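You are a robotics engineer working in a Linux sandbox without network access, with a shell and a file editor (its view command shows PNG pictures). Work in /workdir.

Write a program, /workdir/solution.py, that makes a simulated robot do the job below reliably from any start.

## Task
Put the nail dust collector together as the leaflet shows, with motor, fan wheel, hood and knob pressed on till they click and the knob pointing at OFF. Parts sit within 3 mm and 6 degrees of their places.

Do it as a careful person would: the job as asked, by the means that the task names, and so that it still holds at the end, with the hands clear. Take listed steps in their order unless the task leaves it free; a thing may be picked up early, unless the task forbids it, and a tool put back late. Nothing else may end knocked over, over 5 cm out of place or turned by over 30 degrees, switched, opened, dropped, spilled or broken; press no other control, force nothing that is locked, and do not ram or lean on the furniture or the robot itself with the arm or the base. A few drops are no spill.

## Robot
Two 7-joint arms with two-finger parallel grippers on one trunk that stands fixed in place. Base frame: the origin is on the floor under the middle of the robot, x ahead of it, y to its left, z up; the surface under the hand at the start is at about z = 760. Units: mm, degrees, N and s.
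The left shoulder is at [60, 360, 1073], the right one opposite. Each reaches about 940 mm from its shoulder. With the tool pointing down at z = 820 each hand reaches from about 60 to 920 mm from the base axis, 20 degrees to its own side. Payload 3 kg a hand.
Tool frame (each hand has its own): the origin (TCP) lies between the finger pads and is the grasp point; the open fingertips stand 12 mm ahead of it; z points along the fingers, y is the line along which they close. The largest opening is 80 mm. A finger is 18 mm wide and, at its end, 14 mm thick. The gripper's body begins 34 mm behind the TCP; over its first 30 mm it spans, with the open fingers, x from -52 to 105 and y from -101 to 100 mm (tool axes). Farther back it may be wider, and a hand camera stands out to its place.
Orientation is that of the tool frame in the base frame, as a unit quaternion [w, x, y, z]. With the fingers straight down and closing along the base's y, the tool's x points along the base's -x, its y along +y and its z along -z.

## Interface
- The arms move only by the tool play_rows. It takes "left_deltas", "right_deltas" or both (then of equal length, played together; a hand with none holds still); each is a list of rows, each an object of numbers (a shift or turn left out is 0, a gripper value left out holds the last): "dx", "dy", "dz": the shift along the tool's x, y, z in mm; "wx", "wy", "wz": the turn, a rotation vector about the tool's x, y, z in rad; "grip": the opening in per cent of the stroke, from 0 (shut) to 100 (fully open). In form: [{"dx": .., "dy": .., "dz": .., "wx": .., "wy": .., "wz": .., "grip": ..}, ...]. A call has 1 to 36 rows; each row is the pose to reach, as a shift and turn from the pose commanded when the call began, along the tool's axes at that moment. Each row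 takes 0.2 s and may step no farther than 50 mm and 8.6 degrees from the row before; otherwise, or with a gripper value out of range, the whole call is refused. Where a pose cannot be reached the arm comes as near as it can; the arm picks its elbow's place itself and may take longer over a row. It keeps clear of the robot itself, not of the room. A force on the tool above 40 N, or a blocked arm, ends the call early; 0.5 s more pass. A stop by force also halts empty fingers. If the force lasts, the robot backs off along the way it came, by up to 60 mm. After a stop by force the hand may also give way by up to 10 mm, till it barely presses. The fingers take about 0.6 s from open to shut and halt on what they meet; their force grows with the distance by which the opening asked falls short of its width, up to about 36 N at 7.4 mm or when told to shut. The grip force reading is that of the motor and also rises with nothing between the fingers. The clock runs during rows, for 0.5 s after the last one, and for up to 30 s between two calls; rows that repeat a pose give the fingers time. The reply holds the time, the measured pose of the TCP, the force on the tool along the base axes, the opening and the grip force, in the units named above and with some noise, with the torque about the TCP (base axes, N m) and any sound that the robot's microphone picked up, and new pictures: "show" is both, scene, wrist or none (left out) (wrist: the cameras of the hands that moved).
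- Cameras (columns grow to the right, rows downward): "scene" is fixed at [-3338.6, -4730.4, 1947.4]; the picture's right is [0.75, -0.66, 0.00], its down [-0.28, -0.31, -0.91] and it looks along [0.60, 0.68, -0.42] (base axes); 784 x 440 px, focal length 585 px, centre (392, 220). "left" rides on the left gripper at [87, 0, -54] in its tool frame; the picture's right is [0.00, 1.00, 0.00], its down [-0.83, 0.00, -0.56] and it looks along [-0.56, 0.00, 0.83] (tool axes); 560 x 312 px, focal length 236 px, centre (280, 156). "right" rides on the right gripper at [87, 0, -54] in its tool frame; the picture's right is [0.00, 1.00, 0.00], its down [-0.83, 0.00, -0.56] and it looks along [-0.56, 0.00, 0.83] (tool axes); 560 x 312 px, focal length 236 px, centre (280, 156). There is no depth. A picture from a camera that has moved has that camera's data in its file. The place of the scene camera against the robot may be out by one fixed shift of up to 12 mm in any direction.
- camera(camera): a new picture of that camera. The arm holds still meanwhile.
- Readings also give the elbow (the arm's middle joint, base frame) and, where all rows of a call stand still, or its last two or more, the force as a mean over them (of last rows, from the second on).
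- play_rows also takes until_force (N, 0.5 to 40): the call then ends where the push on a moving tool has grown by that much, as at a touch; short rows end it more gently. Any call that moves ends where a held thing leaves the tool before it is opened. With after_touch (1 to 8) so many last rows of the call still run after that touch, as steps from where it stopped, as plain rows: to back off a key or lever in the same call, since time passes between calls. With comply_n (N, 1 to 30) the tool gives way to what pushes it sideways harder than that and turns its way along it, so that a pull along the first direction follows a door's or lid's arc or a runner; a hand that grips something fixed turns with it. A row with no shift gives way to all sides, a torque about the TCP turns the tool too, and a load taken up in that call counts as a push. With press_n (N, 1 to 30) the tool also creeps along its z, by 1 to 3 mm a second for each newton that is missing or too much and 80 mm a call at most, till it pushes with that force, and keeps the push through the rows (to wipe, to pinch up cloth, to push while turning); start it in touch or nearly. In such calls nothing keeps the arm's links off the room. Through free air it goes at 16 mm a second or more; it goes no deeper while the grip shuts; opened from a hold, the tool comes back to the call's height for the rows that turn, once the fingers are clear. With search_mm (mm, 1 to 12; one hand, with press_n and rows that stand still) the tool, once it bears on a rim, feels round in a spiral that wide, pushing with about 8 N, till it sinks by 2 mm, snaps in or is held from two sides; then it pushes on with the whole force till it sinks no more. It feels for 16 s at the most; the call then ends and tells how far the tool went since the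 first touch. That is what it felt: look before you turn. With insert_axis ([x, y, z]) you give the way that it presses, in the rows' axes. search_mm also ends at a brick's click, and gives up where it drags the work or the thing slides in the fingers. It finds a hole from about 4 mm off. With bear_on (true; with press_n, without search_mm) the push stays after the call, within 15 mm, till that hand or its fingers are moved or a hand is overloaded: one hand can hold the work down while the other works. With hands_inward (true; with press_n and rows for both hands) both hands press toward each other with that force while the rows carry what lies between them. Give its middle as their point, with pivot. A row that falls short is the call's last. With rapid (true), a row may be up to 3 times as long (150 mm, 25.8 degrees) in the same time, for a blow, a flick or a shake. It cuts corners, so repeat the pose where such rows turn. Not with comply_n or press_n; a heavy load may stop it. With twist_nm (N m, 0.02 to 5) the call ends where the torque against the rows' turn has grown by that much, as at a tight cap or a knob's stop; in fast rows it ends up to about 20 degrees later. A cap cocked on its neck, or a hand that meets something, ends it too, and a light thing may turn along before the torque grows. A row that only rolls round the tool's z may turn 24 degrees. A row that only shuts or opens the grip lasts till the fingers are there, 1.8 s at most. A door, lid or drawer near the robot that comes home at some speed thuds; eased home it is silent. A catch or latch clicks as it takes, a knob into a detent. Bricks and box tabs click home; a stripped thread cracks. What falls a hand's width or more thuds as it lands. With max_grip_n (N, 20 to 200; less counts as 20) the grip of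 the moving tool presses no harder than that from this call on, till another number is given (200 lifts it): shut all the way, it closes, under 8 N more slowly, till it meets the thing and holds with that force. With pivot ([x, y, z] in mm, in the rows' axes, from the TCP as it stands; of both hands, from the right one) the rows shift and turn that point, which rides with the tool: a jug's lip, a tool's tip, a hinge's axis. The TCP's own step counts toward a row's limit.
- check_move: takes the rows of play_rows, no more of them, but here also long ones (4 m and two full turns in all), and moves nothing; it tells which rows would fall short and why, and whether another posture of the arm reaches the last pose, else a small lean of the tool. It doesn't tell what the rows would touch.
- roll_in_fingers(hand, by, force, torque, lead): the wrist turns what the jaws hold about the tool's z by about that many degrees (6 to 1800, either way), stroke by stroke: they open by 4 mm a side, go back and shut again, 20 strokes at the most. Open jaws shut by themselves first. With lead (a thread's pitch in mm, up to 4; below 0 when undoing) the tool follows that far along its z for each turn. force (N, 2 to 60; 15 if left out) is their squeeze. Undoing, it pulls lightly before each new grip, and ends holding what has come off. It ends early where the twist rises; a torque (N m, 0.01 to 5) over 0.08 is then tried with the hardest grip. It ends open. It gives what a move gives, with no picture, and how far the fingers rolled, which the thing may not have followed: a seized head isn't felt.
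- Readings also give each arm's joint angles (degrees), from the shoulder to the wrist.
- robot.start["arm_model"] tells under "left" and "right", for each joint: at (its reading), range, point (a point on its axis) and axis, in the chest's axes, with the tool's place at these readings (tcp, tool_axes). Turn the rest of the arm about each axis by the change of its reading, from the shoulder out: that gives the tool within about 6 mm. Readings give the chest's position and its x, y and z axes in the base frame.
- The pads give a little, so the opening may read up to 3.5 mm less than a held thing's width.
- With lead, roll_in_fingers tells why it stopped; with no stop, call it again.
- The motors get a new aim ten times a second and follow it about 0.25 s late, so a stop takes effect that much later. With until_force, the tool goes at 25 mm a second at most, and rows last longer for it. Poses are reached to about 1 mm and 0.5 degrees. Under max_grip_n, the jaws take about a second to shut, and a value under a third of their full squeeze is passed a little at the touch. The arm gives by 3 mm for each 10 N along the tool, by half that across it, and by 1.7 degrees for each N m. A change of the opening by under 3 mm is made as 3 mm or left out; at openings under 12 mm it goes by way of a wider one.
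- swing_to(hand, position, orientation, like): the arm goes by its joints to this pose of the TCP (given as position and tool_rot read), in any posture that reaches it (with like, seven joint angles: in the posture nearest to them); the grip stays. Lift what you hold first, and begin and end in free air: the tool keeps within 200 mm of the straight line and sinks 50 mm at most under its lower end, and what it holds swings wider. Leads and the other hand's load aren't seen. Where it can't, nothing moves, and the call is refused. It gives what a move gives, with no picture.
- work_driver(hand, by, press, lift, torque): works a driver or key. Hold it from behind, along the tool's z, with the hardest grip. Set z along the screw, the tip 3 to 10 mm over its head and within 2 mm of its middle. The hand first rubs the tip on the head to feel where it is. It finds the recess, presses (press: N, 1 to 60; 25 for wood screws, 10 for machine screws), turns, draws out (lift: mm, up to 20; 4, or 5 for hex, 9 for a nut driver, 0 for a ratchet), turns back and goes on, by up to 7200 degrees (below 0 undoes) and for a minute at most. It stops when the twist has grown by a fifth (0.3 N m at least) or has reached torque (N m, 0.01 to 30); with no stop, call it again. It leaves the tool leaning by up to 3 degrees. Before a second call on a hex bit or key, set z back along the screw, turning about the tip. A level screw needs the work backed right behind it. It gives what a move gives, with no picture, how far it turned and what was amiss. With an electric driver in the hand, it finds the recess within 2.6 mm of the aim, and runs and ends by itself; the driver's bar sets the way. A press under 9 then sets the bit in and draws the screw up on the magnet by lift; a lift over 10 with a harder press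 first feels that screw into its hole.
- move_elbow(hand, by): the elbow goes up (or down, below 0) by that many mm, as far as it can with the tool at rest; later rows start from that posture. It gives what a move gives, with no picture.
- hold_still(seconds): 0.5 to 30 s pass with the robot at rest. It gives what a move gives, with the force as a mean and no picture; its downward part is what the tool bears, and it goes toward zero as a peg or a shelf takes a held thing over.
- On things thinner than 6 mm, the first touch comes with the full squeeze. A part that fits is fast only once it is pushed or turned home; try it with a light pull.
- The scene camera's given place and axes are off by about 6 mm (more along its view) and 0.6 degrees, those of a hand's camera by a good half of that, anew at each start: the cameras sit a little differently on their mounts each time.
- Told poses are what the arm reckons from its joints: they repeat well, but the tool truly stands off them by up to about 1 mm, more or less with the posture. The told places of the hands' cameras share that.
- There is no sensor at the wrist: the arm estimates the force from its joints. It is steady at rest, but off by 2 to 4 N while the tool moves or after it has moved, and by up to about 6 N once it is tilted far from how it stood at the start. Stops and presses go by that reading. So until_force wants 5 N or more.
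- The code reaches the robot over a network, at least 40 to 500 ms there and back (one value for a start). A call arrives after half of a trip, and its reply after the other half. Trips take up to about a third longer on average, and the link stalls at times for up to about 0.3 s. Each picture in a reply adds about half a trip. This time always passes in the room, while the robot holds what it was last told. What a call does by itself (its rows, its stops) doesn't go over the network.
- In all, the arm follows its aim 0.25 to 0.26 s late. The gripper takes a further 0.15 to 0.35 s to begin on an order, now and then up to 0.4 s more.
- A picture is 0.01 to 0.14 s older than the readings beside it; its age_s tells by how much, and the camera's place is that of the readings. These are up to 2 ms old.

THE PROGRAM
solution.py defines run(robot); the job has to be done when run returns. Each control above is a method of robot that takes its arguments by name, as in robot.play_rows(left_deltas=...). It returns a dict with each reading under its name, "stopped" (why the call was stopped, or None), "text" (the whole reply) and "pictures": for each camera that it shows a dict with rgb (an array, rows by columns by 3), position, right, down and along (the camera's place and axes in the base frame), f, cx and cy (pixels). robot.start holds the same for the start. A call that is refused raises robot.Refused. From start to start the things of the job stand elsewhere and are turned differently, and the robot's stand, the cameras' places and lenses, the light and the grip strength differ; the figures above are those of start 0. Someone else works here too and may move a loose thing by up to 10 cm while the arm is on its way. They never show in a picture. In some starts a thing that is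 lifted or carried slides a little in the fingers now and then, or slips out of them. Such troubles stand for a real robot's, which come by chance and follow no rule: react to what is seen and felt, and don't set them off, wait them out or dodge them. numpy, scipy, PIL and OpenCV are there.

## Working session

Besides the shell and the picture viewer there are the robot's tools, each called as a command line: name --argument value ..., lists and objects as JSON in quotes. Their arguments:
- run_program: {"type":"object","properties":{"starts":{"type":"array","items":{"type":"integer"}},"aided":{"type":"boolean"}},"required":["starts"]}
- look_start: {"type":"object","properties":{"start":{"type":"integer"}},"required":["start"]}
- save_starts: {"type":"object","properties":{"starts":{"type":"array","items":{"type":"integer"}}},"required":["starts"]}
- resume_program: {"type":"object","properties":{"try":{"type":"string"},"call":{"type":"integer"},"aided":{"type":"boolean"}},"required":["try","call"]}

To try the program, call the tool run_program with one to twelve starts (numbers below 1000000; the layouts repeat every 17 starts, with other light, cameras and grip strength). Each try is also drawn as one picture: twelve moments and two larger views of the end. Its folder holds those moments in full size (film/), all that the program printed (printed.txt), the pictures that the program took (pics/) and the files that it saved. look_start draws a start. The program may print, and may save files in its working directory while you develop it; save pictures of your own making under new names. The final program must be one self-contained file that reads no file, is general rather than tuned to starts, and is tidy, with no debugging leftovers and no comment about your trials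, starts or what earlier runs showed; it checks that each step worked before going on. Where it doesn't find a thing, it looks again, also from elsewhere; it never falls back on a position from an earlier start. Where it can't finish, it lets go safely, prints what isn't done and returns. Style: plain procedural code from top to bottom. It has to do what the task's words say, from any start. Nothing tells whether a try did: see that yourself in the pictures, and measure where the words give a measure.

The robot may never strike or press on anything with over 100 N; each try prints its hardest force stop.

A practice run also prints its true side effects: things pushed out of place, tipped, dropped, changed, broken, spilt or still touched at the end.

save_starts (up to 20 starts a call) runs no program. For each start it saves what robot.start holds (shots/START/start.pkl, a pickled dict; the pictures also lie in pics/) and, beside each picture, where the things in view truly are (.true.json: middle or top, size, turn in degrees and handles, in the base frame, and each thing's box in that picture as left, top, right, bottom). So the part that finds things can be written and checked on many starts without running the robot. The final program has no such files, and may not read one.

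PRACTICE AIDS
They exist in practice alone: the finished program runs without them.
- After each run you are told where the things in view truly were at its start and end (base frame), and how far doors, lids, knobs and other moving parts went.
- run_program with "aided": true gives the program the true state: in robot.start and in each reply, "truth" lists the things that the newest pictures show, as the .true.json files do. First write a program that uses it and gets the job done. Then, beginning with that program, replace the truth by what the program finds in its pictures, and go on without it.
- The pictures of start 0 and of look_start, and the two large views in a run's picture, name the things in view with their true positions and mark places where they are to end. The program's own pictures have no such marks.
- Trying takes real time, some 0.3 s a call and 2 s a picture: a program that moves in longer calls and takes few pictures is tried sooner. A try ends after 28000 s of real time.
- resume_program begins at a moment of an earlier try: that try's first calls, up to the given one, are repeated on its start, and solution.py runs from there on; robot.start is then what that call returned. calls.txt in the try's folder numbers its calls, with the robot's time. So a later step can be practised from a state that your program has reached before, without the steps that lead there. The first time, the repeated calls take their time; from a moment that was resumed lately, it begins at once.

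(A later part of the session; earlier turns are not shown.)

run_program --starts '[680002,680003,680004,680005,680012,680013,680015,680016]'

```text
start 680002: the program ran to its end; ended at 554 s after 269 calls; force stops 0; side effects: none; picture: runs/050_start680002/film.png
truly, at the start (base frame, mm): dust collector housing middle [622.0, -164.0, 805.0], turned 161.0 degrees; fan guard middle [727.0, 197.0, 788.0], turned -11.0 degrees; filter cassette middle [477.0, -398.0, 784.0], turned -148.0 degrees; filter cassette middle [627.0, -491.0, 784.0], turned 1.0 degrees; fan motor middle [609.0, -14.0, 787.0], turned 12.0 degrees; fan wheel middle [720.0, 32.0, 784.0], turned -23.0 degrees; grille hood middle [640.0, -339.0, 791.0], turned -24.0 degrees; speed knob middle [617.0, 171.0, 781.0], turned 7.0 degrees; blue parts board middle [553.0, -395.0, 770.0], turned -103.0 degrees; teal parts board middle [672.0, 131.0, 774.0], turned -100.0 degrees; practice nail middle [839.0, -32.0, 778.0], turned -106.0 degrees; cotton pad middle [728.0, -476.0, 771.0], its own corners [[704.0, -442.0, 770.0], [694.0, -490.0, 770.0], [752.0, -511.0, 770.0], [762.0, -461.0, 770.0]], 100% lying open; cotton pad middle [713.0, -544.0, 771.0], its own corners [[683.0, -513.0, 770.0], [682.0, -564.0, 770.0], [742.0, -574.0, 770.0], [743.0, -523.0, 770.0]], 100% lying open; practice nail middle [859.0, 51.0, 778.0], turned -100.0 degrees; gel brush middle [734.0, -259.0, 773.0], turned -105.0 degrees; practice nail middle [879.0, 134.0, 778.0], turned -100.0 degrees
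truly, at the end (base frame, mm): dust collector housing middle [623.0, -164.0, 805.0], turned 161.0 degrees; filter cassette middle [610.0, -161.0, 835.0], turned 161.0 degrees; filter cassette middle [676.0, -183.0, 835.0], turned -19.0 degrees; grille hood middle [643.0, -171.0, 851.0], turned 161.0 degrees; speed knob middle [558.0, -124.0, 842.0], turned 160.0 degrees; blue parts board middle [553.0, -395.0, 770.0], turned -103.0 degrees
truly, parts that move: acetone pump slides from 0 (shut) to 8 (open) mm: -0 at the start, -0 to -0 on the way, -0 at the end; pink curing lamp thirty second button slides from 0 (shut) to 3 (open) mm: -0 at the start, -0 to -0 on the way, -0 at the end; pink curing lamp sixty second button slides from 0 (shut) to 3 (open) mm: -0 at the start, -0 to -0 on the way, -0 at the end
Fitted the motor.
Lost hold of the wheel; looking for it.
Fitted the wheel.
Fitted the guard.
Fitted the filter 1.
Fitted the filter 2.
Fitted the hood.
Fitted the knob.

start 680003: the program ran to its end; ended at 622 s after 273 calls; force stops 0; side effects: none; picture: runs/050_start680003/film.png
truly, at the start (base frame, mm): dust collector housing middle [665.0, 269.0, 806.0], turned -169.0 degrees; fan guard middle [580.0, 587.0, 787.0], turned 85.0 degrees; filter cassette middle [714.0, -141.0, 785.0], turned -16.0 degrees; filter cassette middle [822.0, -109.0, 785.0], turned 13.0 degrees; fan motor middle [597.0, 374.0, 791.0], turned 29.0 degrees; fan wheel middle [684.0, 427.0, 785.0], turned -75.0 degrees; grille hood middle [811.0, 103.0, 790.0], turned -63.0 degrees; speed knob middle [570.0, 457.0, 782.0], turned 15.0 degrees; blue parts board middle [760.0, -33.0, 771.0], turned -77.0 degrees; teal parts board middle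 [625.0, 492.0, 775.0], turned -75.0 degrees
truly, at the end (base frame, mm): dust collector housing middle [665.0, 269.0, 806.0], turned -169.0 degrees; fan guard middle [685.0, 273.0, 830.0], turned 11.0 degrees; filter cassette middle [652.0, 267.0, 836.0], turned 11.0 degrees; filter cassette middle [720.0, 278.0, 836.0], turned -170.0 degrees; grille hood middle [686.0, 273.0, 852.0], turned -169.0 degrees; speed knob middle [589.0, 271.0, 843.0], turned -169.0 degrees; teal parts board middle [625.0, 492.0, 775.0], turned -75.0 degrees
truly, parts that move: acetone pump slides from 0 (shut) to 8 (open) mm: -0 at the start, -0 to -0 on the way, -0 at the end
Fitted the motor.
Fitted the wheel.
Fitted the guard.
Fitted the filter 1.
Lost hold of the filter 2; looking for it.
Fitted the filter 2.
Fitted the hood.
Fitted the knob.

start 680004: the program ran to its end; ended at 510 s after 226 calls; force stops 0; side effects: none; picture: runs/050_start680004/film.png
truly, at the start (base frame, mm): dust collector housing middle [690.0, 256.0, 789.0], turned -76.0 degrees; fan guard middle [619.0, 563.0, 771.0], turned -76.0 degrees; filter cassette middle [692.0, -117.0, 768.0], turned -68.0 degrees; filter cassette middle [849.0, -98.0, 768.0], turned 119.0 degrees; fan motor middle [569.0, 416.0, 774.0], turned -152.0 degrees; fan wheel middle [679.0, 446.0, 767.0], turned 27.0 degrees; grille hood middle [704.0, 22.0, 774.0], turned 38.0 degrees; speed knob middle [540.0, 507.0, 765.0], turned -145.0 degrees; blue parts board middle [756.0, -35.0, 754.0], turned -80.0 degrees; teal parts board middle [607.0, 496.0, 757.0], turned -76.0 degrees; cotton pad middle [931.0, -18.0, 755.0], its own corners [[894.0, 1.0, 754.0], [907.0, -47.0, 754.0],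 [968.0, -38.0, 754.0], [954.0, 10.0, 754.0]], 100% lying open; cotton pad middle [948.0, -85.0, 754.0], its own corners [[908.0, -72.0, 754.0], [930.0, -117.0, 754.0], [988.0, -99.0, 754.0], [966.0, -53.0, 754.0]], 100% lying open
truly, at the end (base frame, mm): dust collector housing middle [690.0, 256.0, 789.0], turned -76.0 degrees; filter cassette middle [676.0, 311.0, 819.0], turned 104.0 degrees; filter cassette middle [693.0, 244.0, 819.0], turned 104.0 degrees; grille hood middle [685.0, 277.0, 834.0], turned -76.0 degrees; speed knob middle [692.0, 180.0, 825.0], turned -77.0 degrees; teal parts board middle [607.0, 496.0, 757.0], turned -76.0 degrees
truly, parts that move: acetone pump slides from 0 (shut) to 8 (open) mm: -0 at the start, -0 to -0 on the way, -0 at the end; pink curing lamp ten second button slides from 0 (shut) to 3 (open) mm: -0 at the start, -0 to -0 on the way, -0 at the end
Fitted the motor.
Fitted the wheel.
Fitted the guard.
Fitted the filter 1.
Fitted the filter 2.
Fitted the hood.
Fitted the knob.

start 680005: the program ran to its end; ended at 518 s after 245 calls; force stops 0; side effects: none; picture: runs/050_start680005/film.png
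truly, at the start (base frame, mm): dust collector housing middle [756.0, -81.0, 793.0], turned -102.0 degrees; fan guard middle [799.0, 287.0, 769.0], turned 70.0 degrees; filter cassette middle [605.0, -428.0, 772.0], turned -99.0 degrees; filter cassette middle [702.0, -454.0, 772.0], turned -16.0 degrees; fan motor middle [747.0, 95.0, 778.0], turned -104.0 degrees; fan wheel middle [844.0, 108.0, 772.0], turned 127.0 degrees; grille hood middle [695.0, -287.0, 779.0], turned 113.0 degrees; speed knob middle [763.0, 168.0, 769.0], turned -14.0 degrees; blue parts board middle [685.0, -358.0, 758.0], turned -106.0 degrees
truly, at the end (base frame, mm): dust collector housing middle [757.0, -80.0, 793.0], turned -102.0 degrees; filter cassette middle [754.0, -92.0, 823.0], turned -102.0 degrees; filter cassette middle [768.0, -25.0, 823.0], turned -102.0 degrees; grille hood middle [761.0, -59.0, 839.0], turned -102.0 degrees; speed knob middle [726.0, -150.0, 829.0], turned -102.0 degrees
Fitted the motor.
Fitted the wheel.
Fitted the guard.
Fitted the filter 1.
Fitted the filter 2.
Fitted the hood.
Fitted the knob.

start 680012: the program ran to its end; ended at 496 s after 240 calls; force stops 0; side effects: none; picture: runs/050_start680012/film.png
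truly, at the start (base frame, mm): dust collector housing middle [749.0, -113.0, 790.0], turned -6.0 degrees; fan guard middle [879.0, 222.0, 769.0], turned -11.0 degrees; filter cassette middle [610.0, -480.0, 769.0], turned 27.0 degrees; filter cassette middle [738.0, -505.0, 769.0], turned -162.0 degrees; fan motor middle [742.0, 44.0, 775.0], turned 69.0 degrees; fan wheel middle [832.0, 32.0, 768.0], turned -106.0 degrees; grille hood middle [703.0, -319.0, 775.0], turned -52.0 degrees; speed knob middle [750.0, 116.0, 766.0], turned -16.0 degrees
truly, at the end (base frame, mm): dust collector housing middle [747.0, -112.0, 790.0], turned -5.0 degrees; fan guard middle [726.0, -110.0, 813.0], turned -5.0 degrees; fan wheel middle [726.0, -110.0, 792.0], turned -118.0 degrees; grille hood middle [726.0, -110.0, 835.0], turned -5.0 degrees; speed knob middle [820.0, -135.0, 826.0], turned -7.0 degrees
truly, parts that move: acetone pump slides from 0 (shut) to 8 (open) mm: -0 at the start, -0 to -0 on the way, -0 at the end
Fitted the motor.
Fitted the wheel.
Fitted the guard.
Fitted the filter 2.
Fitted the filter 1.
Fitted the hood.
Fitted the knob.

start 680013: the program ran to its end; ended at 509 s after 234 calls; force stops 0; side effects: none; picture: runs/050_start680013/film.png
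truly, at the start (base frame, mm): dust collector housing middle [782.0, -14.0, 802.0], turned -94.0 degrees; fan guard middle [831.0, 336.0, 785.0], turned 127.0 degrees; filter cassette middle [672.0, -357.0, 781.0], turned 64.0 degrees; filter cassette middle [825.0, -370.0, 781.0], turned -42.0 degrees; fan motor middle [739.0, 144.0, 787.0], turned 12.0 degrees; fan wheel middle [835.0, 172.0, 781.0], turned -91.0 degrees; grille hood middle [731.0, -205.0, 788.0], turned 80.0 degrees; speed knob middle [734.0, 231.0, 779.0], turned -1.0 degrees; blue parts board middle [746.0, -279.0, 767.0], turned -96.0 degrees; teal parts board middle [796.0, 251.0, 771.0], turned -91.0 degrees
truly, at the end (base frame, mm): dust collector housing middle [782.0, -13.0, 802.0], turned -94.0 degrees; filter cassette middle [780.0, -25.0, 832.0], turned 86.0 degrees; filter cassette middle [787.0, 43.0, 832.0], turned -94.0 degrees; grille hood middle [784.0, 8.0, 848.0], turned -94.0 degrees; speed knob middle [761.0, -86.0, 839.0], turned -95.0 degrees
truly, parts that move: acetone pump slides from 0 (shut) to 8 (open) mm: -0 at the start, -0 to -0 on the way, -0 at the end
Fitted the motor.
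Fitted the wheel.
Fitted the guard.
Fitted the filter 1.
Fitted the filter 2.
Fitted the hood.
Fitted the knob.

start 680015: the program ran to its end; ended at 499 s after 237 calls; force stops 0; side effects: none; picture: runs/050_start680015/film.png
truly, at the start (base frame, mm): dust collector housing middle [655.0, 227.0, 793.0], turned -88.0 degrees; fan guard middle [663.0, 573.0, 770.0], turned 14.0 degrees; filter cassette middle [593.0, -142.0, 772.0], turned -9.0 degrees; filter cassette middle [716.0, -143.0, 772.0], turned 7.0 degrees; fan motor middle [557.0, 381.0, 778.0], turned 3.0 degrees; fan wheel middle [640.0, 452.0, 771.0], turned -75.0 degrees; grille hood middle [675.0, 7.0, 778.0], turned -83.0 degrees; speed knob middle [558.0, 448.0, 769.0], turned -12.0 degrees; teal parts board middle [582.0, 518.0, 761.0], turned -75.0 degrees; blue parts board middle [663.0, -61.0, 758.0], turned -83.0 degrees; gel brush middle [774.0, 144.0, 759.0], turned -86.0 degrees; practice nail middle [799.0, 393.0, 766.0], turned -86.0 degrees; gel brush middle [808.0, 147.0, 759.0], turned -83.0 degrees
truly, at the end (base frame, mm): dust collector housing middle [653.0, 227.0, 793.0], turned -89.0 degrees; filter cassette middle [652.0, 216.0, 823.0], turned -89.0 degrees; grille hood middle [653.0, 248.0, 838.0], turned -89.0 degrees; speed knob middle [638.0, 152.0, 829.0], turned -88.0 degrees; teal parts board middle [582.0, 518.0, 761.0], turned -75.0 degrees
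truly, parts that move: acetone pump slides from 0 (shut) to 8 (open) mm: -0 at the start, -0 to -0 on the way, -0 at the end; pink curing lamp ten second button slides from 0 (shut) to 3 (open) mm: -0 at the start, -0 to -0 on the way, -0 at the end; pink curing lamp thirty second button slides from 0 (shut) to 3 (open) mm: -0 at the start, -0 to -0 on the way, -0 at the end; pink curing lamp sixty second button slides from 0 (shut) to 3 (open) mm: -0 at the start, -0 to -0 on the way, -0 at the end
Fitted the motor.
Fitted the wheel.
Fitted the guard.
Fitted the filter 1.
Fitted the filter 2.
Fitted the hood.
Fitted the knob.

start 680016: the program ran to its end; ended at 644 s after 285 calls; force stops 0; side effects: none; picture: runs/050_start680016/film.png
truly, at the start (base frame, mm): dust collector housing middle [771.0, 52.0, 800.0], turned 14.0 degrees; fan guard middle [858.0, 368.0, 783.0], turned -102.0 degrees; filter cassette middle [674.0, -308.0, 779.0], turned 109.0 degrees; filter cassette middle [826.0, -323.0, 779.0], turned 179.0 degrees; fan motor middle [739.0, 233.0, 785.0], turned -102.0 degrees; fan wheel middle [841.0, 229.0, 779.0], turned -102.0 degrees; grille hood middle [770.0, -170.0, 786.0], turned -90.0 degrees; speed knob middle [770.0, 345.0, 777.0], turned 162.0 degrees; blue parts board middle [750.0, -236.0, 765.0], turned -90.0 degrees; teal parts board middle [818.0, 313.0, 769.0], turned -102.0 degrees
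truly, at the end (base frame, mm): dust collector housing middle [769.0, 50.0, 800.0], turned 13.0 degrees; grille hood middle [749.0, 45.0, 846.0], turned 13.0 degrees; speed knob middle [846.0, 52.0, 837.0], turned 15.0 degrees
truly, parts that move: acetone pump slides from 0 (shut) to 8 (open) mm: -0 at the start, -0 to -0 on the way, -0 at the end
Lost hold of the motor; looking for it.
Fitted the motor.
Lost hold of the wheel; looking for it.
Fitted the wheel.
Fitted the guard.
Fitted the filter 2.
Fitted the filter 1.
Fitted the hood.
Fitted the knob.
```

```bash
cd /workdir; cmp solution.py runs/050_start680016/solution.py && cmp solution.py runs/049_start510000/solution.py && echo same file; grep -n -i "open(\|pickle\|truth\|trial\|debug\|todo\b\|layout" solution.py; grep -n "print(" solution.py; python3 - <<'EOF'
import numpy as np
# housing, hood, knob at the end, as the runs reported them: x, y, z, turn
R=[((699,-31,793,13),(678,-36,839,13),(775,-30,829,15)),((602,247,799,-64),(593,266,845,-64),(620,173,836,-65)),
((556,324,794,-154),(576,334,840,-154),(482,307,830,-155)),((666,269,796,-169),(687,273,842,-170),(590,271,833,-169)),
((690,256,788,-76),(684,277,834,-76),(692,180,824,-77)),((668,16,791,-93),(669,37,837,-93),(648,-58,828,-93)),
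((431,448,792,-42),(415,462,838,-42),(476,387,828,-42)),((618,27,807,-92),(619,49,853,-92),(600,-47,844,-92)),
((623,-164,805,161),(643,-171,851,161),(558,-124,842,160)),((665,269,806,-169),(686,273,852,-169),(589,271,843,-169)),
((690,256,789,-76),(685,277,834,-76),(692,180,825,-77)),((757,-80,793,-102),(761,-59,839,-102),(726,-150,829,-102)),
((747,-112,790,-5),(726,-110,835,-5),(820,-135,826,-7)),((782,-13,802,-94),(784,8,848,-94),(761,-86,839,-95)),
((653,227,793,-89),(653,248,838,-89),(638,152,829,-88)),((769,50,800,13),(749,45,846,13),(846,52,837,15))]
for k,(name,want) in enumerate((('hood',(-21.5,0,45.7)),('knob',(74.5,-16,36.3))),1):
    E=[]
    for r in R:
        h,p=np.array(r[0],float),np.array(r[k],float); a=np.radians(h[3]); d=p-h
        E.append((np.linalg.norm(np.array([d[0]*np.cos(a)+d[1]*np.sin(a),-d[0]*np.sin(a)+d[1]*np.cos(a),d[2]])-want),abs(d[3])))
    print(name,'worst mm, deg:',np.max(E,0).round(1))
import glob,cv2
ims=[]
for d in sorted(glob.glob('runs/050_*'))[::2]:
    ims.append(cv2.imread(sorted(glob.glob(d+'/pics/*.png'))[-1]))
cv2.imwrite('out/a.png',np.vstack([np.hstack(ims[:2]),np.hstack(ims[2:])]))
EOF
```

```text
same file
1503:        print(f"Lost hold of the {held['name']}; looking for it.")
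1796:            print(f"Fitted the {to_do.pop(0)}.")
1798:        print(f"Stopped: {trouble}. Not fitted: {', '.join(to_do)}.")
hood worst mm, deg: [1. 1.]
knob worst mm, deg: [1.4 2. ]
```

View /workdir/runs/050_start680003/film.png

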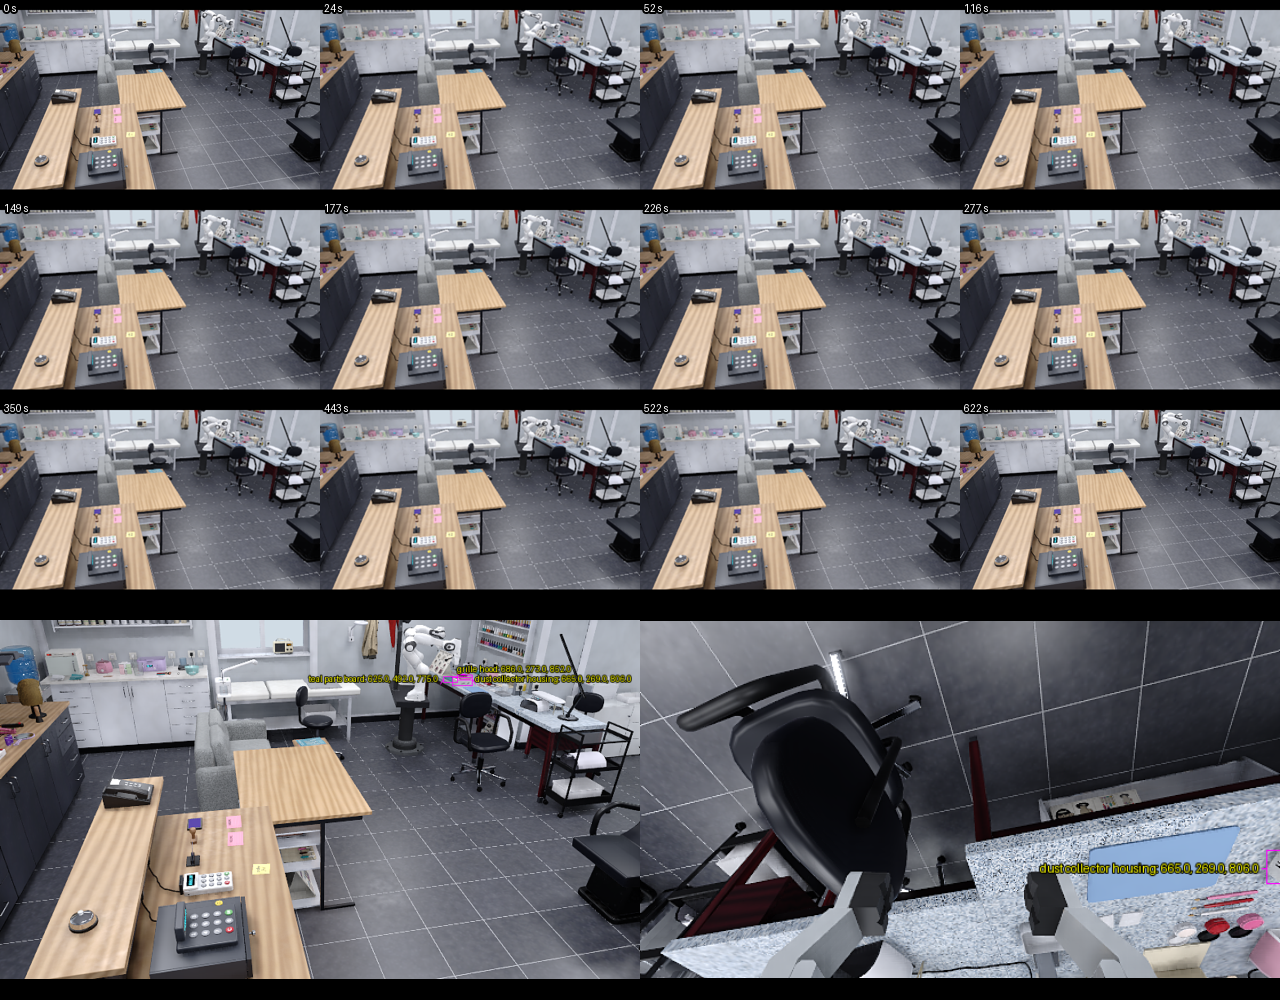

